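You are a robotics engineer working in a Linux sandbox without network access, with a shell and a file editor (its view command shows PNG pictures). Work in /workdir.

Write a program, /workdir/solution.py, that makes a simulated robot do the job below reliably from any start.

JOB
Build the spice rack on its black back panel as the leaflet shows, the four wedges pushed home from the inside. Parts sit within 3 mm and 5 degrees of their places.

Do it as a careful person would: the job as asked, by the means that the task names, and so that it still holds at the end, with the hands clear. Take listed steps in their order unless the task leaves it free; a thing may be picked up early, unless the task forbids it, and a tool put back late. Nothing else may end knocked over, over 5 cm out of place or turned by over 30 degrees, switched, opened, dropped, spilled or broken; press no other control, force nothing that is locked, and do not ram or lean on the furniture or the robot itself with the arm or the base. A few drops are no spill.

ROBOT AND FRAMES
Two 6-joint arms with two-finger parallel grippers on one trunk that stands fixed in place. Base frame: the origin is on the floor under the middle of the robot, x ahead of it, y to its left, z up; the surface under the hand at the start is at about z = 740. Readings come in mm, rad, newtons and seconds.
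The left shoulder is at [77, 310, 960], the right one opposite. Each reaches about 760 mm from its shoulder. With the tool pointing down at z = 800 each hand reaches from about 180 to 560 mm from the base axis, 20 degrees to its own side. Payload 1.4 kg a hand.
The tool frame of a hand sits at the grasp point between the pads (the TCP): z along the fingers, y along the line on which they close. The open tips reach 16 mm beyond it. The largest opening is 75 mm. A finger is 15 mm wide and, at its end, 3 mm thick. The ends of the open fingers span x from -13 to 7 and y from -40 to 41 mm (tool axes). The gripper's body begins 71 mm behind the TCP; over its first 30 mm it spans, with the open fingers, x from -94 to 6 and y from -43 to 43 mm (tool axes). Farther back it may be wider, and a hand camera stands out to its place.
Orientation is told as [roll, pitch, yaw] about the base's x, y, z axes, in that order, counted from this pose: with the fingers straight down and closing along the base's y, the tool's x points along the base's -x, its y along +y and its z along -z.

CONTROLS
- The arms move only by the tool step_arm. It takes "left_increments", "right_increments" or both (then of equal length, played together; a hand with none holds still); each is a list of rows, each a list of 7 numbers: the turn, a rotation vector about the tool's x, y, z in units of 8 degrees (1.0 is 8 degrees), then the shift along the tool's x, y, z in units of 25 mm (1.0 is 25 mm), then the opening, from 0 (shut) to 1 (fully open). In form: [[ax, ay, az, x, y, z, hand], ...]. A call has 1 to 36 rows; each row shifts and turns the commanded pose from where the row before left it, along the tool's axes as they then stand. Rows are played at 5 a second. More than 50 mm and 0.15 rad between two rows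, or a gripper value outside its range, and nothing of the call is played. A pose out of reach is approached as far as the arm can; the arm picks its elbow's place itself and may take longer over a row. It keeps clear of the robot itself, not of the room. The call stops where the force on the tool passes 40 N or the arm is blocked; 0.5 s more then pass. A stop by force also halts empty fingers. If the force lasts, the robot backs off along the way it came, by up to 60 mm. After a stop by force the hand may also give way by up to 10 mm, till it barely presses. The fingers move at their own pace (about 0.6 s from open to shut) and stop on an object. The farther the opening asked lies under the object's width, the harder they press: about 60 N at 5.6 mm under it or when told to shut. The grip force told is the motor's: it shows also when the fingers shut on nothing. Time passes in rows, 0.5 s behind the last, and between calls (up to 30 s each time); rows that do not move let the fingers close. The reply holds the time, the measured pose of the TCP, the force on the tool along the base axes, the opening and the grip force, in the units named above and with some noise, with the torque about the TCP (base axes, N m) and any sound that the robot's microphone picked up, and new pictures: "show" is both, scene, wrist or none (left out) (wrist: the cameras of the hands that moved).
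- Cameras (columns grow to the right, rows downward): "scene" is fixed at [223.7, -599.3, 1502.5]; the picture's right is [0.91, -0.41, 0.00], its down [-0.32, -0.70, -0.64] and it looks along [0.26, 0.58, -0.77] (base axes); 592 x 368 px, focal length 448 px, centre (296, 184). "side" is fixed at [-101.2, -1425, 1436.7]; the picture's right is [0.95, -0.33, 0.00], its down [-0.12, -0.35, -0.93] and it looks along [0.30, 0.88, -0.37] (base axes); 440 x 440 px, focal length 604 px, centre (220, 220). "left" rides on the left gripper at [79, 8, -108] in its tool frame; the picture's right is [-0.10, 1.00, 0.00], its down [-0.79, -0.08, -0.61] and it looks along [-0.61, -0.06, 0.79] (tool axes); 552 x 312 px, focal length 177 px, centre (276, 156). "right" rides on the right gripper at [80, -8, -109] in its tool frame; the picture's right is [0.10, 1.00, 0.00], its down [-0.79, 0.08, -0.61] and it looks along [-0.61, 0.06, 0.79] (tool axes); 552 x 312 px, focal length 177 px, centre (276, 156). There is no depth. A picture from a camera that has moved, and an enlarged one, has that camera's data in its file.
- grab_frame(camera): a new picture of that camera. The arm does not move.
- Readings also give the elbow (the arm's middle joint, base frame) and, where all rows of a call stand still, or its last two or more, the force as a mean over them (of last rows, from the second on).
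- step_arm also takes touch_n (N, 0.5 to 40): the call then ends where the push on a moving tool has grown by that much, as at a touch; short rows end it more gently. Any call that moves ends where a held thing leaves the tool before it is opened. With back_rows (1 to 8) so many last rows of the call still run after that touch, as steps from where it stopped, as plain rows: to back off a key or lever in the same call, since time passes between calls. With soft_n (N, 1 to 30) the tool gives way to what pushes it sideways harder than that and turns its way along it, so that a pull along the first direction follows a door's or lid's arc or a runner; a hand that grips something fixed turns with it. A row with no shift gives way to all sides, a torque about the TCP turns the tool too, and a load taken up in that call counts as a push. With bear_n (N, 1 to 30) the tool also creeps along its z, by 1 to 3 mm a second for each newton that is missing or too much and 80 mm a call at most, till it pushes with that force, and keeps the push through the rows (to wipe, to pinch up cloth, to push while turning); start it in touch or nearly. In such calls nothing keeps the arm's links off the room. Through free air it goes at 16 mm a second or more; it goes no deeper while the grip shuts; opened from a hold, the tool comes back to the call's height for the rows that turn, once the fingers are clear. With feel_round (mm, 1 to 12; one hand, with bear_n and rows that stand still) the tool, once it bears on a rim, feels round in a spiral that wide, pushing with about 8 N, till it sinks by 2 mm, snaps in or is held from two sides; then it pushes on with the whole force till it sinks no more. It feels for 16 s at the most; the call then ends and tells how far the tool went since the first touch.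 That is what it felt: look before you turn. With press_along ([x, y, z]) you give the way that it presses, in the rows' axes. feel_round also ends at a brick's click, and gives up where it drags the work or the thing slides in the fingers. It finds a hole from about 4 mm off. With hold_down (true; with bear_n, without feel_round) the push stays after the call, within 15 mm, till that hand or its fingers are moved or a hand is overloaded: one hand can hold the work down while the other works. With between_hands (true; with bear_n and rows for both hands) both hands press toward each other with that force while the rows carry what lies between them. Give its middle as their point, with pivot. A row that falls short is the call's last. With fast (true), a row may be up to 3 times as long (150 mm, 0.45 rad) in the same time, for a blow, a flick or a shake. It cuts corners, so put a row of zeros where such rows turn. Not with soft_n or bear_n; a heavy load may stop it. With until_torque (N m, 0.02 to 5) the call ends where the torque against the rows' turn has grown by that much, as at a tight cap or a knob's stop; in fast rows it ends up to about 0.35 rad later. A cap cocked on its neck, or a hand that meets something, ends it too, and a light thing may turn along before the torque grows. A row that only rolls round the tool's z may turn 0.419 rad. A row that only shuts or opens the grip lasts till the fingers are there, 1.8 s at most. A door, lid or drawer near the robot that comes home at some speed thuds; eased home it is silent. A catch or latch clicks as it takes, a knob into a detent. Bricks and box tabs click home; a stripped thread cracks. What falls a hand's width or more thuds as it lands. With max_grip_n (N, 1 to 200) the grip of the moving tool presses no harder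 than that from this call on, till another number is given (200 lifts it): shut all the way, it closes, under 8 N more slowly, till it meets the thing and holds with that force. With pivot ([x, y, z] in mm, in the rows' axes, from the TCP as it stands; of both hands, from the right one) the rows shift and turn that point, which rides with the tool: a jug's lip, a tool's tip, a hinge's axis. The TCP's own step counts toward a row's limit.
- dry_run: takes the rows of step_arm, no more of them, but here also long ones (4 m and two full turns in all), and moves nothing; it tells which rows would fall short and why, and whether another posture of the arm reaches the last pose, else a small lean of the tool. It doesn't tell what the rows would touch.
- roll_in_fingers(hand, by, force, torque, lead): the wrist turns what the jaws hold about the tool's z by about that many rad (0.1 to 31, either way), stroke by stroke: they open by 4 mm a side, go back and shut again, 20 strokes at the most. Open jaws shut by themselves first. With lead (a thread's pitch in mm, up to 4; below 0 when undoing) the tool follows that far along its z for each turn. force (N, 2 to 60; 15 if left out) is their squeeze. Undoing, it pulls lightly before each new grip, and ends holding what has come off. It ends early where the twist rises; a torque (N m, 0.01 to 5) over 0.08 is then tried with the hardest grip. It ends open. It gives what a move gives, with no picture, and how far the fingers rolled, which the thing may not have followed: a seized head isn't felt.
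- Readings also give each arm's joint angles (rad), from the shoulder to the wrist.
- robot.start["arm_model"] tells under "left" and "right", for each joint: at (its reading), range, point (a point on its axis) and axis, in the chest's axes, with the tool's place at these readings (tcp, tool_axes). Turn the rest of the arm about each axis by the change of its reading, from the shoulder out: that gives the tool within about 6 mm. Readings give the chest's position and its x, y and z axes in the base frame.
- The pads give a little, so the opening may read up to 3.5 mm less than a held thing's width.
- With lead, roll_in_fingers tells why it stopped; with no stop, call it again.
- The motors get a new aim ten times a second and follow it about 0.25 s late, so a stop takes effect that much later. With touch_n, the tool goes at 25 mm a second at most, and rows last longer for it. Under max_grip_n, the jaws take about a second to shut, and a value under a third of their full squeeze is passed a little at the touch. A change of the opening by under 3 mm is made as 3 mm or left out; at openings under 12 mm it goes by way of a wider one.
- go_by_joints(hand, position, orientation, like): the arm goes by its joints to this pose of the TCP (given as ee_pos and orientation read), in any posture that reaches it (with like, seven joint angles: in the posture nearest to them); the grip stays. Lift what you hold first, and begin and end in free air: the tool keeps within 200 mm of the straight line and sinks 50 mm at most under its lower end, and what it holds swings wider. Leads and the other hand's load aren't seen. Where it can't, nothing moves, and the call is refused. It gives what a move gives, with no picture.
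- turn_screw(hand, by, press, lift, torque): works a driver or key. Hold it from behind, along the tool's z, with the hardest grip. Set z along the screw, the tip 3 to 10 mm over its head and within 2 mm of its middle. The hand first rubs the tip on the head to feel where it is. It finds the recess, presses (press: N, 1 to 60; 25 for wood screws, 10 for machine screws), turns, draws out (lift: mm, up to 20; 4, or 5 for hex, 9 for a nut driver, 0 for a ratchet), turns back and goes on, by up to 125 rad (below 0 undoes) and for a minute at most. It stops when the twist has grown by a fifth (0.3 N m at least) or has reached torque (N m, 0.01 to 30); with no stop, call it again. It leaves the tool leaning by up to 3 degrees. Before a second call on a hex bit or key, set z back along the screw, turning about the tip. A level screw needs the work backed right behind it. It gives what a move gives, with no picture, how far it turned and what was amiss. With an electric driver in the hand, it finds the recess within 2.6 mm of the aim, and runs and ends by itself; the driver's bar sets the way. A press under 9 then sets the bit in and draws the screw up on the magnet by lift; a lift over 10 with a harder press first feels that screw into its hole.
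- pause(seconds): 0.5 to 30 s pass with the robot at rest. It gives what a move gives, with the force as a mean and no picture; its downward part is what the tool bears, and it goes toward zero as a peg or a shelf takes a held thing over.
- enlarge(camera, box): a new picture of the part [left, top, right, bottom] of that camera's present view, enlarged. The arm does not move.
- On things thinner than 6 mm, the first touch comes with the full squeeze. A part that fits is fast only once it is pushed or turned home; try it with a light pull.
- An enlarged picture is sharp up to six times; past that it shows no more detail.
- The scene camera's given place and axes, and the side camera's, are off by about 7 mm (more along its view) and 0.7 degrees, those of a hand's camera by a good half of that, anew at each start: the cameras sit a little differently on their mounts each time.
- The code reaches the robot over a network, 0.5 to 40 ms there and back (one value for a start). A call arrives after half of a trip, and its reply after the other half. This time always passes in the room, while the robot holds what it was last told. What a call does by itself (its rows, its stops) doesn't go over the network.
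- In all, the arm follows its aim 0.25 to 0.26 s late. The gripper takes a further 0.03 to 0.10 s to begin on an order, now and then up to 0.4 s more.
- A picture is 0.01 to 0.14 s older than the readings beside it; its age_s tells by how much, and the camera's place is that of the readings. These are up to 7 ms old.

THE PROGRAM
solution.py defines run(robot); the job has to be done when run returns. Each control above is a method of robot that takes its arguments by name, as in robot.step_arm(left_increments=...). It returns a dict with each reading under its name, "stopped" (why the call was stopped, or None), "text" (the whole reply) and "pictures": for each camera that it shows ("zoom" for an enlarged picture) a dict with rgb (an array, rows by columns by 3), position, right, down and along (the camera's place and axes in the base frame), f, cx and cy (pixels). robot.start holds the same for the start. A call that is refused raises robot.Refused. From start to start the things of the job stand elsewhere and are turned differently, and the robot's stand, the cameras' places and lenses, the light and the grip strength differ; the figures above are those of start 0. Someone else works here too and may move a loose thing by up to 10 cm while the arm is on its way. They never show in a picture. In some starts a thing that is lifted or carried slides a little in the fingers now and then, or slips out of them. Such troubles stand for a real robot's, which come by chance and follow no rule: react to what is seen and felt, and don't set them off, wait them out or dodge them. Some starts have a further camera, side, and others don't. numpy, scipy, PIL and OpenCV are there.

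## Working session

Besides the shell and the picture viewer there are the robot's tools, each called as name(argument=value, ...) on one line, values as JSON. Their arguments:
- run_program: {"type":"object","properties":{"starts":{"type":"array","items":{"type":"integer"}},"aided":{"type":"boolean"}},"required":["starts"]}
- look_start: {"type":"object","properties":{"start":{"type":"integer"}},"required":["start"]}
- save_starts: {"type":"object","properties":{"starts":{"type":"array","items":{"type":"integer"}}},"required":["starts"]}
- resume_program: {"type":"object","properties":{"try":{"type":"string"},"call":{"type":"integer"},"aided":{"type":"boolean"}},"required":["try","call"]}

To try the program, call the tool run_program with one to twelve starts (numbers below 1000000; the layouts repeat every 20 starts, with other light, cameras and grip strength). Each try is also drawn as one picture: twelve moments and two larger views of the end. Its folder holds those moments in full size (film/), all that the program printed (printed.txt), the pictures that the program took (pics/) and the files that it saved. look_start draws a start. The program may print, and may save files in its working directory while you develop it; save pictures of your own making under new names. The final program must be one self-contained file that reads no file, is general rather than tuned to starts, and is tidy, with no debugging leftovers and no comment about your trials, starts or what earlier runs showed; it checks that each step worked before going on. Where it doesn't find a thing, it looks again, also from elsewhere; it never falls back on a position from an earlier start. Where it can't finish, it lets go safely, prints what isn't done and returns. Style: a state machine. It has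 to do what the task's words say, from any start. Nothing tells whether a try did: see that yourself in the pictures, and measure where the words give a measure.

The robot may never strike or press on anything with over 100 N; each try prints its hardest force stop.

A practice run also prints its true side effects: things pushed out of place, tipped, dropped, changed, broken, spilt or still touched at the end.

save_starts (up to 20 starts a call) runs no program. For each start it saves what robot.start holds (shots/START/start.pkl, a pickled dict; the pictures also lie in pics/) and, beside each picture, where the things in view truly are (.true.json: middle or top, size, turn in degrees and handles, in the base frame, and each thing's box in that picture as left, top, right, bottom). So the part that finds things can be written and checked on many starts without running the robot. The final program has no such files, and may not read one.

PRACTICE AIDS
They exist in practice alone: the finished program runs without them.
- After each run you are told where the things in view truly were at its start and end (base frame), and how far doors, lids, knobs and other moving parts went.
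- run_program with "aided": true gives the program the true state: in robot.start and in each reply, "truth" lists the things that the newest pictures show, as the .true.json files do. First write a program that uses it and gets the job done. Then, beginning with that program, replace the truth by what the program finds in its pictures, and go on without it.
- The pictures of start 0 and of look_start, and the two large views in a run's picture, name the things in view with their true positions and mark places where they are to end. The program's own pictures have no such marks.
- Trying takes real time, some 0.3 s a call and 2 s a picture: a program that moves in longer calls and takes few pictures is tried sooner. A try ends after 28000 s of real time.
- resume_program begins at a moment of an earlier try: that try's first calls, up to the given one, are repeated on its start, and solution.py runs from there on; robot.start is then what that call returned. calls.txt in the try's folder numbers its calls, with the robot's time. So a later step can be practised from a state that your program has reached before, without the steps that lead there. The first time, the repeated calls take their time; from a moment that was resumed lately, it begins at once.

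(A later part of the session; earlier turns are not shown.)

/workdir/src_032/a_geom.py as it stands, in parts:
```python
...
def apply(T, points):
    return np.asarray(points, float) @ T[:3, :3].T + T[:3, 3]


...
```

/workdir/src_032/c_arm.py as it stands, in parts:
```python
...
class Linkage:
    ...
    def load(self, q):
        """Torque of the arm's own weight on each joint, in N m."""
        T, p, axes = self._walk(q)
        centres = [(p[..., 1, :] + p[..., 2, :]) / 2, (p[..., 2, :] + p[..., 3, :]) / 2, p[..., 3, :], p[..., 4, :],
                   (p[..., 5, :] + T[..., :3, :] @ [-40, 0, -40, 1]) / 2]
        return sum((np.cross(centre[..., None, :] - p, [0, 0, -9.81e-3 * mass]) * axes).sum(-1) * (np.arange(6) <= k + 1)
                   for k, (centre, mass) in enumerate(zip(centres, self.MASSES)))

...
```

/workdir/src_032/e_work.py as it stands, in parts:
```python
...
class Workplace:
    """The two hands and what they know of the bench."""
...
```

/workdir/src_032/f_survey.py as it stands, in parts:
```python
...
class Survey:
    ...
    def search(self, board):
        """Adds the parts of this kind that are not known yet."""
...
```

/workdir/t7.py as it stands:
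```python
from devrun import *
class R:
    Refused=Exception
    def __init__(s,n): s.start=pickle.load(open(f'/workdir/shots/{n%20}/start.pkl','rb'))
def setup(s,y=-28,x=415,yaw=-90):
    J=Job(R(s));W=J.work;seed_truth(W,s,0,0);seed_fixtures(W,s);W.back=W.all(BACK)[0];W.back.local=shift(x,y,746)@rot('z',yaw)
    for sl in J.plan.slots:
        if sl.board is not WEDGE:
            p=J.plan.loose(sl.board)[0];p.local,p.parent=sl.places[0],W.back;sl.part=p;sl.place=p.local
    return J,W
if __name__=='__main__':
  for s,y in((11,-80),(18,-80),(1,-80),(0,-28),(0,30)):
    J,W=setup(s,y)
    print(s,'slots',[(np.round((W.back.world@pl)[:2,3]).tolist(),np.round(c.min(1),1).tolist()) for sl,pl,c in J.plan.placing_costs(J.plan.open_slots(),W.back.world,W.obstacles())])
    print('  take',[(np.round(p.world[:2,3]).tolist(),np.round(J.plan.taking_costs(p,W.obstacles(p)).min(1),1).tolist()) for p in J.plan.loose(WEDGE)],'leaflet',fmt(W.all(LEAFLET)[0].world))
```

run_program(starts=[0,1,2,3])

```text
start 0: the program ran to its end; ended at 18 s after 500 calls; force stops 0; side effects: none; picture: runs/033_start0/film.png
truly, at the start (base frame, mm): spice rack back middle [499.0, -40.0, 746.0], turned -95.0 degrees; birch side panel middle [500.0, 210.0, 795.0], turned 0.0 degrees; white shelf strip middle [500.0, -215.0, 776.0], turned 0.0 degrees; oak guard rail middle [328.0, 114.0, 744.0], turned 103.0 degrees; walnut wedge middle [645.0, 256.0, 751.0], turned 160.0 degrees; walnut wedge middle [620.0, 310.0, 751.0], turned -15.0 degrees; birch side panel middle [500.0, 155.0, 795.0], turned 0.0 degrees; white shelf strip middle [500.0, -270.0, 776.0], turned 0.0 degrees; oak guard rail middle [309.0, -202.0, 744.0], turned -82.0 degrees; walnut wedge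 middle [488.0, -335.0, 751.0], turned -18.0 degrees; walnut wedge middle [647.0, -79.0, 751.0], turned 67.0 degrees; black divider middle [500.0, 265.0, 776.0], turned 0.0 degrees; green rocker switch middle [360.0, 510.0, 760.0], turned -90.0 degrees; white rocker switch middle [440.0, 510.0, 760.0], turned -90.0 degrees; clear fuse cover middle [335.0, 630.0, 752.0], turned -90.0 degrees; yellow rocker switch middle [520.0, 510.0, 760.0], turned -90.0 degrees
truly, at the end (base frame, mm): spice rack back middle [499.0, -40.0, 746.0], turned -95.0 degrees; birch side panel middle [500.0, 210.0, 795.0], turned 0.0 degrees; white shelf strip middle [500.0, -215.0, 776.0], turned 0.0 degrees; oak guard rail middle [328.0, 114.0, 744.0], turned 103.0 degrees; walnut wedge middle [645.0, 256.0, 751.0], turned 160.0 degrees; walnut wedge middle [620.0, 310.0, 751.0], turned -15.0 degrees; birch side panel middle [500.0, 155.0, 795.0], turned 0.0 degrees; white shelf strip middle [500.0, -270.0, 776.0], turned 0.0 degrees; oak guard rail middle [309.0, -202.0, 744.0], turned -82.0 degrees; walnut wedge middle [488.0, -335.0, 751.0], turned -18.0 degrees; walnut wedge middle [647.0, -79.0, 751.0], turned 67.0 degrees; black divider middle [500.0, 265.0, 776.0], turned 0.0 degrees; green rocker switch middle [360.0, 510.0, 760.0], turned -90.0 degrees; white rocker switch middle [440.0, 510.0, 760.0], turned -90.0 degrees; clear fuse cover middle [335.0, 630.0, 752.0], turned -90.0 degrees; yellow rocker switch middle [520.0, 510.0, 760.0], turned -90.0 degrees
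(175.7 279.9 768.2 | -180.0 7.1 107.9) left hand would fall short: row 11 (row 11: the arm would meet the robot's body; short by 54.0 mm and 0.0 rad; no clear posture reaches the last pose from here)
(230.8 -162.9 900.6 | 180.0 37.0 141.0) every row is in reach
(178.8 39.4 769.9 | -180.0 -0.9 -151.1) left hand would fall short: row 11 (row 11: the arm would meet the robot's body; short by 19.0 mm and 0.0 rad; no clear posture reaches the last pose from here)
(284.2 112.4 844.5 | -180.0 39.3 -133.5) every row is in reach
(294.9 266.2 783.2 | -180.0 39.4 -97.6) every row is in reach
(215.2 -138.8 983.1 | -180.0 19.3 -96.5) every row is in reach

start 1: the program ran to its end; ended at 9 s after 500 calls; force stops 0; side effects: none; picture: runs/033_start1/film.png
truly, at the start (base frame, mm): spice rack back middle [518.0, -74.0, 746.0], turned -112.0 degrees; birch side panel middle [500.0, 160.0, 795.0], turned 0.0 degrees; white shelf strip middle [500.0, -265.0, 776.0], turned 0.0 degrees; oak guard rail middle [296.0, 80.0, 744.0], turned -89.0 degrees; walnut wedge middle [373.0, 225.0, 751.0], turned -143.0 degrees; walnut wedge middle [695.0, 181.0, 751.0], turned -15.0 degrees; birch side panel middle [500.0, 105.0, 795.0], turned 0.0 degrees; white shelf strip middle [500.0, -320.0, 776.0], turned 0.0 degrees; oak guard rail middle [320.0, -203.0, 744.0], turned -79.0 degrees; walnut wedge middle [438.0, -394.0, 751.0], turned -154.0 degrees; walnut wedge middle [341.0, -378.0, 751.0], turned -169.0 degrees; black divider middle [500.0, 215.0, 776.0], turned 0.0 degrees; blue plug middle [342.0, -571.0, 747.0], turned 0.0 degrees; blue plug middle [297.0, -571.0, 747.0], turned 0.0 degrees; green plug middle [382.0, -571.0, 747.0], turned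 0.0 degrees; green plug middle [427.0, -571.0, 747.0], turned 0.0 degrees
truly, at the end (base frame, mm): spice rack back middle [518.0, -74.0, 746.0], turned -112.0 degrees; birch side panel middle [500.0, 160.0, 795.0], turned 0.0 degrees; white shelf strip middle [500.0, -265.0, 776.0], turned 0.0 degrees; oak guard rail middle [296.0, 80.0, 744.0], turned -89.0 degrees; walnut wedge middle [373.0, 225.0, 751.0], turned -143.0 degrees; walnut wedge middle [695.0, 181.0, 751.0], turned -15.0 degrees; birch side panel middle [500.0, 105.0, 795.0], turned 0.0 degrees; white shelf strip middle [500.0, -320.0, 776.0], turned 0.0 degrees; oak guard rail middle [320.0, -203.0, 744.0], turned -79.0 degrees; walnut wedge middle [438.0, -394.0, 751.0], turned -154.0 degrees; walnut wedge middle [341.0, -378.0, 751.0], turned -169.0 degrees; black divider middle [500.0, 215.0, 776.0], turned 0.0 degrees; blue plug middle [342.0, -571.0, 747.0], turned 0.0 degrees; blue plug middle [297.0, -571.0, 747.0], turned 0.0 degrees; green plug middle [382.0, -571.0, 747.0], turned 0.0 degrees; green plug middle [427.0, -571.0, 747.0], turned 0.0 degrees
(257.0 443.3 765.8 | 180.0 33.0 152.4) every row is in reach
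(239.6 -146.7 757.1 | 180.0 1.1 -166.3) every row is in reach
(304.0 -35.6 789.0 | 180.0 -3.2 73.2) left hand would fall short: row 11 (row 11: the arm would meet the other arm; short by 32.0 mm and 0.0 rad; no clear posture reaches the last pose from here; it does with the tool turned by [0.122, -0.227, -0.017] rad about the base axes)
(302.0 -193.6 764.7 | 180.0 9.4 -169.7) every row is in reach
(256.9 297.2 766.1 | 180.0 30.4 -114.0) every row is in reach
(250.2 57.2 913.2 | -180.0 33.5 -100.8) right hand would fall short: row 7, 8, 9, 10, 11 (row 7: the arm would meet the other arm; short by 18.0 mm and 0.122 rad; no clear posture reaches the last pose from here; it does with the tool turned by [0.157, -0.192, -0.105] rad about the base axes)

start 2: the program ran to its end; ended at 7 s after 500 calls; force stops 0; side effects: none; picture: runs/033_start2/film.png
truly, at the start (base frame, mm): spice rack back middle [530.0, -10.0, 746.0], turned 93.0 degrees; birch side panel middle [500.0, 210.0, 795.0], turned 0.0 degrees; white shelf strip middle [500.0, -215.0, 776.0], turned 0.0 degrees; oak guard rail middle [321.0, 122.0, 744.0], turned -104.0 degrees; walnut wedge middle [384.0, 324.0, 751.0], turned 114.0 degrees; walnut wedge middle [667.0, 199.0, 751.0], turned -18.0 degrees; birch side panel middle [500.0, 155.0, 795.0], turned 0.0 degrees; white shelf strip middle [500.0, -270.0, 776.0], turned 0.0 degrees; oak guard rail middle [318.0, -216.0, 744.0], turned 86.0 degrees; walnut wedge middle [303.0, -388.0, 751.0], turned -104.0 degrees; walnut wedge middle [385.0, -374.0, 751.0], turned 50.0 degrees; black divider middle [500.0, 265.0, 776.0], turned 0.0 degrees; green rocker switch middle [360.0, 510.0, 760.0], turned -90.0 degrees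; white rocker switch middle [440.0, 510.0, 760.0], turned -90.0 degrees; clear fuse cover middle [335.0, 630.0, 752.0], turned -90.0 degrees; yellow rocker switch middle [520.0, 510.0, 760.0], turned -90.0 degrees
truly, at the end (base frame, mm): spice rack back middle [530.0, -10.0, 746.0], turned 93.0 degrees; birch side panel middle [500.0, 210.0, 795.0], turned 0.0 degrees; white shelf strip middle [500.0, -215.0, 776.0], turned 0.0 degrees; oak guard rail middle [321.0, 122.0, 744.0], turned -104.0 degrees; walnut wedge middle [384.0, 324.0, 751.0], turned 114.0 degrees; walnut wedge middle [667.0, 199.0, 751.0], turned -18.0 degrees; birch side panel middle [500.0, 155.0, 795.0], turned 0.0 degrees; white shelf strip middle [500.0, -270.0, 776.0], turned 0.0 degrees; oak guard rail middle [318.0, -216.0, 744.0], turned 86.0 degrees; walnut wedge middle [303.0, -388.0, 751.0], turned -104.0 degrees; walnut wedge middle [385.0, -374.0, 751.0], turned 50.0 degrees; black divider middle [500.0, 265.0, 776.0], turned 0.0 degrees; green rocker switch middle [360.0, 510.0, 760.0], turned -90.0 degrees; white rocker switch middle [440.0, 510.0, 760.0], turned -90.0 degrees; clear fuse cover middle [335.0, 630.0, 752.0], turned -90.0 degrees; yellow rocker switch middle [520.0, 510.0, 760.0], turned -90.0 degrees
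(179.4 -56.5 892.8 | 180.0 7.7 54.0) left hand would fall short: row 9, 10, 11 (row 9: the arm would meet the other arm; short by 30.0 mm and 0.017 rad; no clear posture reaches the last pose from here; it does with the tool turned by [0.209, -0.157, 0.0] rad about the base axes)
(314.4 -216.9 785.5 | -180.0 35.2 -146.4) every row is in reach
(244.5 400.3 801.0 | -180.0 1.7 -110.7) every row is in reach
(258.9 100.0 762.6 | 180.0 9.2 -107.3) every row is in reach
(195.2 -104.7 788.0 | -180.0 -1.7 -139.2) left hand would fall short: row 9, 10, 11 (row 9: the arm would meet the other arm; short by 79.0 mm and 0.035 rad; no clear posture reaches the last pose from here)
(324.6 -451.8 806.2 | 180.0 -15.9 -82.6) every row is in reach

start 3: the program ran to its end; ended at 22 s after 500 calls; force stops 0; side effects: none; picture: runs/033_start3/film.png
truly, at the start (base frame, mm): spice rack back middle [462.0, -14.0, 746.0], turned -91.0 degrees; birch side panel middle [450.0, 210.0, 795.0], turned 0.0 degrees; white shelf strip middle [450.0, -215.0, 776.0], turned 0.0 degrees; oak guard rail middle [278.0, 142.0, 744.0], turned -87.0 degrees; walnut wedge middle [289.0, 347.0, 751.0], turned 77.0 degrees; walnut wedge middle [591.0, 291.0, 751.0], turned -119.0 degrees; birch side panel middle [450.0, 155.0, 795.0], turned 0.0 degrees; white shelf strip middle [450.0, -270.0, 776.0], turned 0.0 degrees; oak guard rail middle [275.0, -205.0, 744.0], turned -84.0 degrees; walnut wedge middle [581.0, -181.0, 751.0], turned -6.0 degrees; walnut wedge middle [452.0, -393.0, 751.0], turned -31.0 degrees; black divider middle [450.0, 265.0, 776.0], turned 0.0 degrees; green rocker switch middle [310.0, 510.0, 760.0], turned -90.0 degrees; white rocker switch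 middle [390.0, 510.0, 760.0], turned -90.0 degrees; clear fuse cover middle [285.0, 630.0, 752.0], turned -90.0 degrees; yellow rocker switch middle [470.0, 510.0, 760.0], turned -90.0 degrees
truly, at the end (base frame, mm): spice rack back middle [462.0, -14.0, 746.0], turned -91.0 degrees; birch side panel middle [450.0, 210.0, 795.0], turned 0.0 degrees; white shelf strip middle [450.0, -215.0, 776.0], turned 0.0 degrees; oak guard rail middle [278.0, 142.0, 744.0], turned -87.0 degrees; walnut wedge middle [289.0, 347.0, 751.0], turned 77.0 degrees; walnut wedge middle [591.0, 291.0, 751.0], turned -119.0 degrees; birch side panel middle [450.0, 155.0, 795.0], turned 0.0 degrees; white shelf strip middle [450.0, -270.0, 776.0], turned 0.0 degrees; oak guard rail middle [275.0, -205.0, 744.0], turned -84.0 degrees; walnut wedge middle [581.0, -181.0, 751.0], turned -6.0 degrees; walnut wedge middle [452.0, -393.0, 751.0], turned -31.0 degrees; black divider middle [450.0, 265.0, 776.0], turned 0.0 degrees; green rocker switch middle [310.0, 510.0, 760.0], turned -90.0 degrees; white rocker switch middle [390.0, 510.0, 760.0], turned -90.0 degrees; clear fuse cover middle [285.0, 630.0, 752.0], turned -90.0 degrees; yellow rocker switch middle [470.0, 510.0, 760.0], turned -90.0 degrees
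(184.6 -84.8 815.1 | 180.0 10.7 155.9) left hand would fall short: row 8, 9, 10, 11 (row 8: the arm would meet the other arm; short by 62.0 mm and 0.052 rad; no clear posture reaches the last pose from here)
(197.2 -283.6 763.5 | -180.0 7.6 -174.0) right hand would fall short: row 11 (row 11: the arm would meet the robot's body; short by 70.0 mm and 0.0 rad; no clear posture reaches the last pose from here; it does with the tool turned by [-0.035, 0.262, 0.0] rad about the base axes)
(269.8 286.0 826.7 | -180.0 -1.3 -109.4) every row is in reach
(328.3 106.7 802.3 | -180.0 26.2 -93.0) every row is in reach
(207.2 354.1 804.3 | 180.0 28.6 154.3) left hand would fall short: row 11 (row 11: the arm would meet the robot's body; short by 83.0 mm and 0.0 rad; no clear posture reaches the last pose from here; it does with the tool turned by [-0.14, 0.471, -0.175] rad about the base axes)
(288.7 43.9 822.5 | -180.0 19.2 143.9) every row is in reach
```

```bash
cd /workdir; cat v/o0.txt | head -3; cat > t10.py <<'E'
import pickle,numpy as np,re
res=pickle.load(open('v/cls0.pkl','rb'))+pickle.load(open('v/cls1.pkl','rb'))
rows=[]
for f,n,held,c in res:
    s,k=map(int,re.search(r'start(\d+)/L/(\d+)',f).groups())
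    p=c[:,2]>0;x=c[:,3]>0
    m=lambda v:v.mean() if len(v) else np.nan
    rows.append((n,s,k,int(held),m(c[p,0]>.12),m(c[p,1]>.2),m(c[p&x,0]>.12),m(c[p&x,1]>.2),m(c[x,1]>.2),(p&x).sum(),p.sum()))
for n in('rail','wedge','side','shelf','divider','back'):
    R=sorted([r for r in rows if r[0]==n],key=lambda r:np.nan_to_num(r[7],nan=-1));print(n,len(R))
    for r in R[:{'rail':34,'wedge':26}.get(n,4)]: print('  %d L%d h%d all %.2f %.2f  cross %.2f %.2f %.2f n %d/%d'%r[1:])
E
python3 t10.py
```

```text
rail 141
  60 L64 h0 all 0.69 0.14  cross 0.00 0.00 0.00 n 21/202
  60 L75 h0 all 0.79 0.12  cross 0.00 0.00 0.00 n 22/198
  60 L8 h0 all 0.67 0.05  cross 0.00 0.00 0.00 n 21/203
  61 L5 h0 all 0.84 0.68  cross 0.00 0.00 0.00 n 22/275
  61 L7 h1 all 0.48 0.48  cross 0.00 0.00 0.00 n 50/193
  61 L76 h0 all 0.65 0.62  cross 0.00 0.00 0.00 n 22/198
  61 L8 h0 all 0.68 0.61  cross 0.00 0.00 0.00 n 22/198
  61 L81 h0 all 0.69 0.60  cross 0.00 0.00 0.00 n 23/207
  61 L85 h1 all 0.50 0.45  cross 0.00 0.00 0.00 n 61/201
  60 L6 h0 all 0.73 0.26  cross 0.00 0.00 0.00 n 25/179
  61 L73 h0 all 0.70 0.61  cross 0.00 0.00 0.00 n 26/210
  61 L75 h1 all 0.48 0.47  cross 0.00 0.00 0.00 n 50/193
  61 L86 h0 all 0.33 0.15  cross 0.00 0.00 0.00 n 45/218
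  61 L79 h1 all 0.33 0.37  cross 0.00 0.02 0.06 n 201/650
  61 L80 h1 all 0.53 0.55  cross 0.00 0.05 0.05 n 40/177
  64 L85 h1 all 0.43 0.48  cross 0.01 0.05 0.07 n 176/555
  61 L84 h1 all 0.36 0.39  cross 0.05 0.07 0.11 n 221/653
  61 L74 h1 all 0.33 0.38  cross 0.02 0.11 0.14 n 203/659
  60 L78 h1 all 0.48 0.40  cross 0.03 0.12 0.15 n 107/322
  60 L77 h1 all 0.47 0.38  cross 0.11 0.12 0.11 n 104/329
  60 L63 h1 all 0.52 0.13  cross 0.00 0.14 0.14 n 29/147
  60 L62 h1 all 0.30 0.31  cross 0.13 0.15 0.17 n 190/610
  60 L79 h1 all 0.43 0.45  cross 0.15 0.15 0.17 n 97/312
  64 L84 h1 all 0.41 0.45  cross 0.08 0.17 0.14 n 202/619
  64 L8 h0 all 0.56 0.69  cross 0.16 0.20 0.19 n 51/216
  60 L7 h1 all 0.51 0.13  cross 0.00 0.22 0.22 n 36/150
  61 L87 h0 all 0.07 0.14  cross 0.16 0.32 0.34 n 31/191
  60 L82 h1 all 0.53 0.50  cross 0.36 0.33 0.34 n 61/214
  64 L7 h1 all 0.34 0.40  cross 0.31 0.33 0.32 n 64/184
  60 L83 h1 all 0.46 0.44  cross 0.28 0.33 0.36 n 78/227
  60 L87 h1 all 0.68 0.48  cross 0.33 0.33 0.33 n 54/190
  60 L81 h1 all 0.52 0.52  cross 0.36 0.34 0.29 n 59/227
  60 L86 h1 all 0.66 0.50  cross 0.34 0.40 0.40 n 53/183
  60 L80 h1 all 0.50 0.52  cross 0.32 0.40 0.27 n 62/270
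wedge 137
  61 L151 h1 all 0.65 0.94  cross nan nan 0.80 n 0/49
  63 L98 h1 all 0.67 0.67  cross 0.00 0.00 0.22 n 2/6
  63 L87 h1 all 0.53 0.50  cross 0.00 0.00 0.32 n 10/34
  63 L99 h1 all 0.50 0.57  cross 0.00 0.00 0.44 n 2/14
  63 L81 h1 all 0.41 0.54  cross 0.00 0.09 0.33 n 11/46
  63 L80 h1 all 0.45 0.45  cross 0.17 0.17 0.17 n 12/75
  63 L110 h1 all 0.88 0.88  cross 0.20 0.20 0.58 n 5/33
  63 L84 h0 all 0.40 0.44  cross 0.24 0.24 0.30 n 21/89
  63 L150 h1 all 0.78 0.78  cross 0.31 0.31 0.52 n 13/41
  63 L119 h1 all 0.77 0.77  cross 0.38 0.38 0.54 n 16/43
  63 L132 h1 all 0.86 0.86  cross 0.38 0.38 0.61 n 8/36
  63 L145 h1 all 0.80 0.80  cross 0.38 0.38 0.52 n 13/41
  63 L113 h1 all 0.69 0.74  cross 0.33 0.42 0.51 n 24/54
  63 L114 h1 all 0.76 0.76  cross 0.43 0.43 0.58 n 14/42
  63 L108 h1 all 0.73 0.77  cross 0.36 0.43 0.52 n 14/44
  63 L127 h1 all 0.79 0.79  cross 0.44 0.44 0.56 n 16/43
  63 L112 h1 all 0.74 0.76  cross 0.42 0.46 0.54 n 24/54
  63 L134 h1 all 0.83 0.83  cross 0.46 0.46 0.61 n 13/41
  63 L89 h1 all 0.59 0.65  cross 0.38 0.46 0.29 n 13/34
  63 L130 h1 all 0.82 0.85  cross 0.42 0.50 0.61 n 12/40
  61 L150 h1 all 0.47 0.91  cross 0.00 0.50 0.80 n 2/55
  63 L117 h1 all 0.89 0.89  cross 0.50 0.50 0.77 n 8/36
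  63 L101 h1 all 0.67 0.67  cross 0.53 0.53 0.34 n 17/33
  63 L91 h1 all 0.63 0.63  cross 0.46 0.54 0.32 n 13/35
  64 L141 h1 all 0.82 0.80  cross 0.59 0.55 0.71 n 22/51
  63 L118 h1 all 0.88 0.91  cross 0.43 0.57 0.73 n 7/34
side 11
  61 L23 h0 all 0.51 0.60  cross 0.57 0.66 0.78 n 87/141
  62 L20 h0 all 0.89 0.90  cross 0.86 0.89 0.78 n 117/229
  68 L25 h0 all 0.66 0.91  cross 0.82 0.91 0.80 n 80/157
  67 L13 h1 all 0.84 0.93  cross 0.83 0.92 0.92 n 212/542
shelf 16
  70 L27 h1 all 0.82 0.84  cross 0.53 0.64 0.59 n 81/307
  70 L21 h1 all 0.67 0.95  cross 0.18 0.82 0.88 n 33/254
  63 L36 h0 all 0.70 0.94  cross 0.63 0.85 0.80 n 87/417
  70 L24 h0 all 0.63 0.96  cross 0.45 0.86 0.86 n 94/404
divider 33
  65 L62 h1 all 0.48 0.63  cross 0.32 0.44 0.50 n 249/512
  68 L53 h0 all 0.64 0.90  cross 0.54 0.66 0.65 n 50/201
  71 L50 h0 all 0.53 0.89  cross 0.52 0.67 0.63 n 48/244
  69 L50 h0 all 0.59 0.91  cross 0.49 0.70 0.70 n 47/236
back 14
  62 L12 h0 all 0.60 0.81  cross 0.39 0.68 0.67 n 56/98
  62 L11 h0 all 0.63 0.84  cross 0.39 0.71 0.70 n 56/98
  62 L13 h0 all 0.57 0.88  cross 0.40 0.79 0.78 n 57/99
  62 L9 h0 all 0.71 0.89  cross 0.58 0.83 0.83 n 171/277
```

```bash
cd /workdir; grep -v '^$' runs/032_start60/log.txt | sed -n '/survey c501/,/choose.*wedge/p' | cut -c1-400; echo; grep -v '^$' runs/032_start64/log.txt | sed -n '2,6p;/survey c582/,/choose.*wedge/p' | cut -c1-400
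```

```text
 survey c501 58s back(419 -31 746|-91) rail(440 338 745|-179) rail(378 -329 745|-60) wedge(489 -334 751|-17) wedge(621 309 751|-15) wedge(648 -78 751|67) wedge(646 256 751|160)
choose 5s left rail u30 turn180 tilt8 cost 0.9 from (440 338|-179) SLOT (0 -32|180)
 pick_up c541 L65(0.69) L66(0.72) line_up c552 L67(0.81) eyes 2 mirror 1
 insert0 c561 home*2 L68(0.77)[2.0 -0.1 30.3|4.5 0.3 62.7] Fz2 push[2.0 0.5 24.1|4.5 1.3 56.7][-3.3 0.3 22.6|-0.2 2.5 58.6][-2.5 0.7 20.0|-1.5 2.0 40.5] L69(0.68)[-2.1 0.4 21.6|-1.4 1.8 38.4] Fz-1 ->1
 insert1 c578 home*3 L71(0.72 rival+87)[-0.1 0.4 21.0|0.1 1.0 29.8] Fz-1 push[5.4 -0.0 24.4|5.4 -0.5 21.5][-2.3 0.2 20.2|-2.3 0.5 23.0][0.7 0.2 21.7|0.7 0.2 21.8][0.5 0.2 21.7|0.5 0.5 19.3] L72(0.70)[-0.4 0.4 21.9|-0.4 0.8 19.3] Fz-1 ->2
 insert2 c603 push[2.2 0.2 -0.3|2.2 -0.2 -1.9] L73(0.75)[-0.5 0.7 0.2|-0.5 1.4 0.9] Fz10 ->3
 release c610 L74(0.77) off 0.7
choose 2s right rail u-30 turn0 tilt16 cost 1.4 from (378 -329|-60) SLOT (0 58|180)
 pick_up c619 L75(0.78 rail 3.2/0.2) L76(0.75) line_up c632 L77(0.47 rival+15 rail 9.3/0.8) eyes 1 mirror 1
 insert0 c636 home*6 L78(0.48)[2.6 1.6 27.6|5.2 0.3 60.8] Fz1 push[2.0 0.5 23.8|4.7 0.4 57.4][-7.3 0.5 21.0|-3.5 1.5 60.7][-4.5 -0.4 18.4|-3.3 1.9 40.7] L79(0.42)[-3.4 0.3 17.9|-2.1 1.9 40.9] Fz-0 ->1
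 insert1 c651 home*5 L83(0.46 rival+11)[0.1 1.2 21.1|0.4 0.3 31.3] Fz-0 push[3.5 0.7 26.2|3.5 0.1 26.2][-9.0 0.2 19.7|-8.8 1.2 27.5][-0.5 -0.6 24.1|-0.5 -1.0 25.4][-1.7 -1.7 23.6|-1.7 -1.5 22.6] L84(0.62 rival+56 rail 4.7/2.8 -shelf)[-6.7 -2.4 20.3|-6.6 -2.2 29.1] Fz3 ->0 push[2.9 -0.9 26.9|3.0 -2.1 21.9][-8.7 -0.0 18.9|-8.7 1.4 23.2][-1.5 0.4 23.8|-1.5 0.1 21.8] L85(0.53 rival+32 rail 5.3/2.9 -sh
 back_off c681 L86(0.64) L87(0.68) line_up c689 L88(0.68) eyes 1 mirror 1
 insert0 c694 home*7 L92(0.80)[1.3 -0.0 30.2|3.8 0.0 62.3] Fz1 push[2.9 -0.6 25.8|5.3 -0.8 57.8][-4.2 -1.3 25.1|-0.9 -0.2 62.1][-3.7 -0.2 20.5|-2.7 2.7 40.9] L93(0.76 -shelf)[-1.6 0.7 21.2|-0.7 3.2 41.2] Fz0 ->1
 insert1 c719 home*6 L93(0.76 -shelf)[0.1 -2.7 22.8|0.3 -3.2 31.9] Fz7 push[3.1 -1.7 26.0|3.1 -2.6 24.3][-2.4 -2.9 24.5|-2.4 -2.3 25.7][0.7 -1.7 24.9|0.7 -2.1 24.7][-0.1 -2.5 25.4|-0.1 -2.4 22.6] L94(0.71 -shelf)[0.4 -3.3 27.0|0.4 -3.6 28.3] Fz9 ->0 push[4.9 -1.2 29.6|5.1 -2.6 21.5][-0.2 -2.9 27.7|-0.1 -2.9 22.2][2.6 -1.9 28.7|2.7 -2.7 21.9] L95(0.78 rail 2.0/2.4 -shelf)[1.2 -3.1 26.8|1.2 -3.5 28.
 back_off c738 L96(0.90 -shelf) L97(0.90) line_up c746 L98(0.92 -shelf) eyes 2 mirror -1
 insert0 c755 home*2 L99(0.94 -shelf)[2.2 -1.1 29.8|4.9 -0.7 63.6] Fz1 push[1.2 -0.3 24.5|3.9 -0.4 58.2][-2.0 -0.8 24.4|0.9 0.5 59.7][-3.2 0.4 20.4|-2.2 1.2 40.8] L100(0.89 -shelf)[-0.8 0.4 20.9|0.1 -0.0 40.6] Fz-1 ->1
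 insert1 c772 home*3 L101(0.87 -shelf)[-0.5 0.4 19.9|-0.2 0.4 29.4] Fz-1 push[5.1 0.6 23.4|5.2 -0.5 21.0][-2.4 0.2 21.8|-2.4 0.9 24.4][-0.3 0.4 20.7|-0.3 0.5 21.8][-1.0 0.6 22.8|-0.9 0.7 19.8] L102(0.96 -shelf)[-0.6 0.5 22.3|-0.6 0.3 19.2] Fz-1 ->2
 insert2 c791 push[0.6 0.5 -0.2|0.6 1.1 -1.4] L103(0.90 -shelf)[-0.2 0.5 0.7|-0.2 0.7 0.1] Fz10 ->3
 release c798 L104(0.93 -shelf) off 0.7
choose 13s right wedge u-18 turn0 tilt8 cost 4.3 from (489 -334|-17) to (360 -280|90)

choose 19s left rail u30 turn180 tilt8 cost 4.7 from (312 116|78) to (352 244|-120)
 pick_up c38 L1(0.84) L2(0.81) put_down c50 L3(0.90) td(-1.4 1N) td(3.9 12N) L4(0.90)
choose 19s right rail u-55 turn0 tilt16 cost 6.7 from (341 -267|91) to (308 -332|-90)
 pick_up c63 L5(0.49 rival+140 rail 33.2/1.0) L6(0.56) put_down c79 L7(0.00 f 4.9/0.2 -rail) td(0.6 2N) td(3.8 20N) L8(0.55)
choose 21s left wedge u-18 turn0 tilt8 cost 4.4 from (390 4|-92) to (300 312|-90)
 survey c582 72s back(411 -35 746|-90) rail(351 245 744|-120) rail(308 -333 745|-89) wedge(299 312 751|-91) wedge(659 339 751|7) wedge(530 345 751|-94) wedge(638 -180 751|171)
choose 3s right rail u-30 turn0 tilt8 cost 1.1 from (308 -333|-89) SLOT (0 -32|180)
 pick_up c616 L79(0.77) L80(0.74) line_up c629 L81(0.41) eyes 2 mirror -1
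 insert0 c637 home*3 L83(0.44)[2.0 -0.0 28.5|4.6 -0.0 61.4] Fz2 push[2.4 0.0 23.6|4.9 -0.1 55.6][-2.4 0.5 22.5|0.3 0.6 56.6][-2.6 -0.1 21.3|-1.8 1.4 40.2] L84(0.41 rival+118 rail 9.2/3.6)[-8.0 -0.7 26.9|-7.9 0.7 34.3] Fz3 ->0 push[-1.1 -1.9 21.1|-0.4 -1.5 37.5][-15.2 -4.8 18.7|-13.2 -1.5 47.5][-8.3 -1.8 18.4|-7.0 -0.2 41.9] L85(0.43 rival+202 rail 6.3/4.9)[-16.9 -0.7 24.9|-16.8 2.7 30.2] Fz1 ->0
 back_off c670 L86(0.84 rival+365 rail 18.5/0.4) L87(0.84) line_up c684 L88(0.89) eyes 2 mirror 1
 insert0 c692 home*4 L90(0.90)[1.9 0.3 29.1|4.5 0.6 62.3] Fz2 push[1.9 -0.7 23.3|4.6 -0.0 56.8][-3.0 -1.5 19.8|0.2 -0.1 56.0][-1.4 -1.7 16.8|-0.4 0.3 36.5] L91(0.83 rival+8 rail 3.1/2.8)[1.9 0.4 26.3|2.1 1.5 34.6] Fz0 ->0 push[7.4 -1.1 24.3|7.7 -2.1 35.7][-5.6 -0.0 15.2|-4.4 1.3 37.6][-3.6 -0.5 15.9|-2.5 0.8 36.9] L92(0.81 rival+9 rail 2.4/2.5)[-2.2 -0.1 24.4|-1.9 0.9 35.1] Fz0 ->1
 insert1 c726 home*2 L93(0.81)[-0.8 0.3 20.4|-0.6 0.8 29.8] Fz0 push[2.0 -0.6 25.6|2.0 -0.2 25.2][-4.4 -0.1 20.0|-4.4 0.4 24.1][-0.8 0.7 21.3|-0.8 0.5 22.9][-1.1 -0.1 20.3|-1.1 0.6 18.1] L94(0.90)[-0.6 0.2 18.0|-0.6 0.8 19.1] Fz-0 ->2
 insert2 c744 push[-2.5 0.3 -3.6|-2.5 0.8 -0.3] L95(0.82)[-0.8 0.4 -0.3|-0.8 1.1 0.5] Fz5 ->3
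 release c751 L96(0.80) off 0.6
choose 1s left rail u30 turn180 tilt16 cost 1.6 from (351 245|-120) SLOT (0 58|180)
 pick_up c760 L97(0.89) L98(0.89) line_up c772 L99(0.59) eyes 1 mirror 1
 insert0 c776 home*5 L101(0.71 -divider)[1.6 0.1 29.6|4.3 0.8 63.2] Fz1 push[1.2 -0.2 25.0|3.9 0.5 58.3][-4.4 0.3 23.4|-1.1 1.6 61.1][-4.0 -0.2 22.8|-2.9 0.3 44.5] L102(0.51 -side -divider)[-1.0 0.1 23.2|0.3 -0.6 46.4] Fz-0 ->1
 insert1 c793 home*3 L103(0.42)[-0.8 0.3 21.8|-0.6 -0.7 31.6] Fz-1 push[4.6 0.2 24.2|4.6 -1.5 20.7][-2.5 -0.6 22.6|-2.5 -0.9 24.3][0.3 -0.1 20.8|0.3 -0.9 20.3][-0.3 -0.2 22.3|-0.3 -0.5 20.0] L104(0.42)[-0.8 0.6 22.2|-0.8 0.7 19.3] Fz1 ->2
 insert2 c806 push[2.1 -0.7 0.3|2.1 -1.6 -2.5] L105(0.55)[-0.5 0.7 1.0|-0.5 0.9 0.1] Fz8 ->3
 release c810 L106(0.56 rival+8) off 1.6
choose 6s left wedge u-18 turn180 tilt8 cost 1.5 from (299 312|-91) SLOT (-101 -32|180)
```

```bash
cd /workdir; export OMP_NUM_THREADS=1 OPENBLAS_NUM_THREADS=1; cat > t11.py <<'E'
from t7 import *
W=Workplace(R(0));H={h.name:h for h in W.hands};D=[]
for s in range(4):
    for n,T,q,txt in pickle.load(open(f'runs/033_start{s}/dry.pkl','rb')):
        if 'every row' in txt: D.append((n,T,q,0,0))
        elif re.search(r'fall short: row 11 \(row 11: the arm would meet the robot',txt): D.append((n,T,q,1,float(re.search(r'short by ([\d.]+)',txt).group(1))))
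        elif 'other arm' not in txt: print(txt[:150]) if len(D)%20==0 else 0
print(len(D),sum(d[3] for d in D))
pickle.dump(D,open('v/D.pkl','wb'))
# where each solid's nearest corner is at the stop
import collections
im=np.full((900,1500,3),255,'u1')
for n,T,q,hit,short in D:
    S=T.copy();S[0,3]+=short
    for k,(pts,col) in enumerate(((apply(S,[(87,0,-121)]),(255,0,0)),(apply(S,[(-90,-40,-70),(-90,40,-70),(0,-40,-70),(0,40,-70),(-90,-40,-100),(-90,40,-100)]),(0,160,0)),(apply(S,[(-44,0,-240),(-44,0,-166)]),(0,0,255)))):
        p=pts[pts[:,0].argmin()]
        cv2.circle(im,(int(p[0]*1.6)+500*k,int((1250-p[2])*1.6)),3 if hit else 1,col if hit else (150,150,150),-1)
for k in range(3):
    for x in range(0,300,50): cv2.line(im,(int(x*1.6)+500*k,0),(int(x*1.6)+500*k,900),(220,220,220));cv2.putText(im,str(x),(int(x*1.6)+500*k,12),0,.4,(0,0,0))
for z in range(750,1250,50): cv2.line(im,(0,int((1250-z)*1.6)),(1500,int((1250-z)*1.6)),(220,220,220));cv2.putText(im,str(z),(0,int((1250-z)*1.6)),0,.4,(0,0,0))
Image.fromarray(im).save('v/z.png')
E
python3 t11.py
```

```text
1729 425
```

View /workdir/v/z.png

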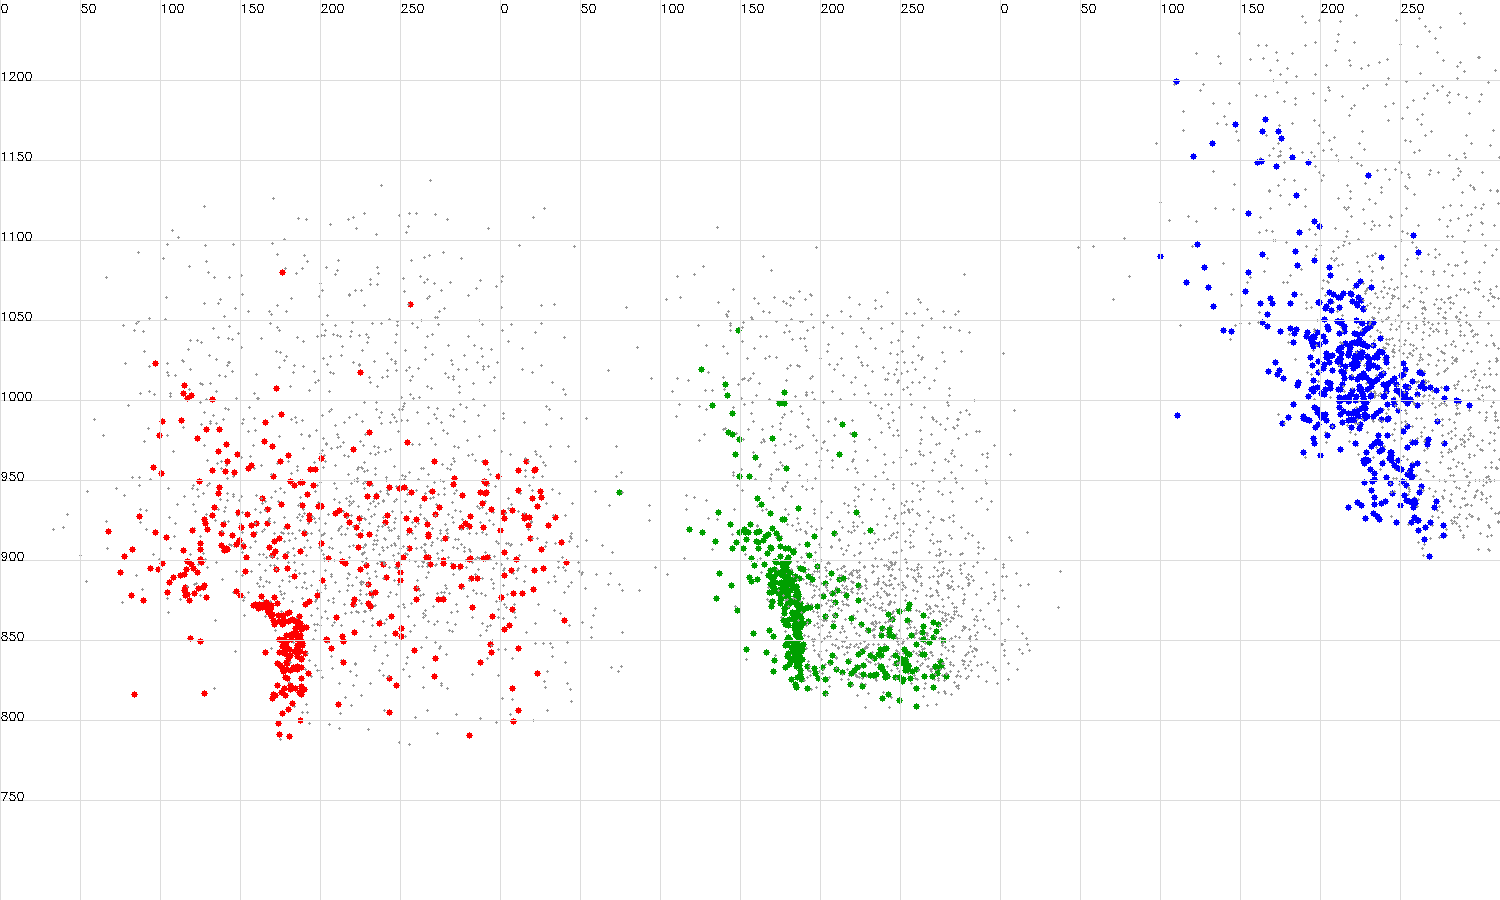

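```bash
cd /workdir; ls; wc -l src/*
```

```text
__pycache__
build.py
dev.py
devrun.py
ed.py
exp1.py
exp2.py
exp3.py
final.py
fing.py
fing2.py
geo.py
job0.py
kcal.pkl
kcal.py
kcal2.py
kin.py
lay.py
lib0.py
mock.py
pics
plan_all.py
rect.py
relook.py
runs
sheet.py
shots
show.py
solution.py
src
src_030
src_031
src_032
start0
sv.py
t1.py
t10.py
t11.py
t2.py
t3.py
t4.py
t5.py
t6.py
t7.py
t8.py
t9.py
v
whole.py
   214 src/a_geom.py
   307 src/b_fit.py
   331 src/c_arm.py
   230 src/d_plan.py
   248 src/e_work.py
   231 src/f_survey.py
   589 src/g_job.py
  2150 total
```

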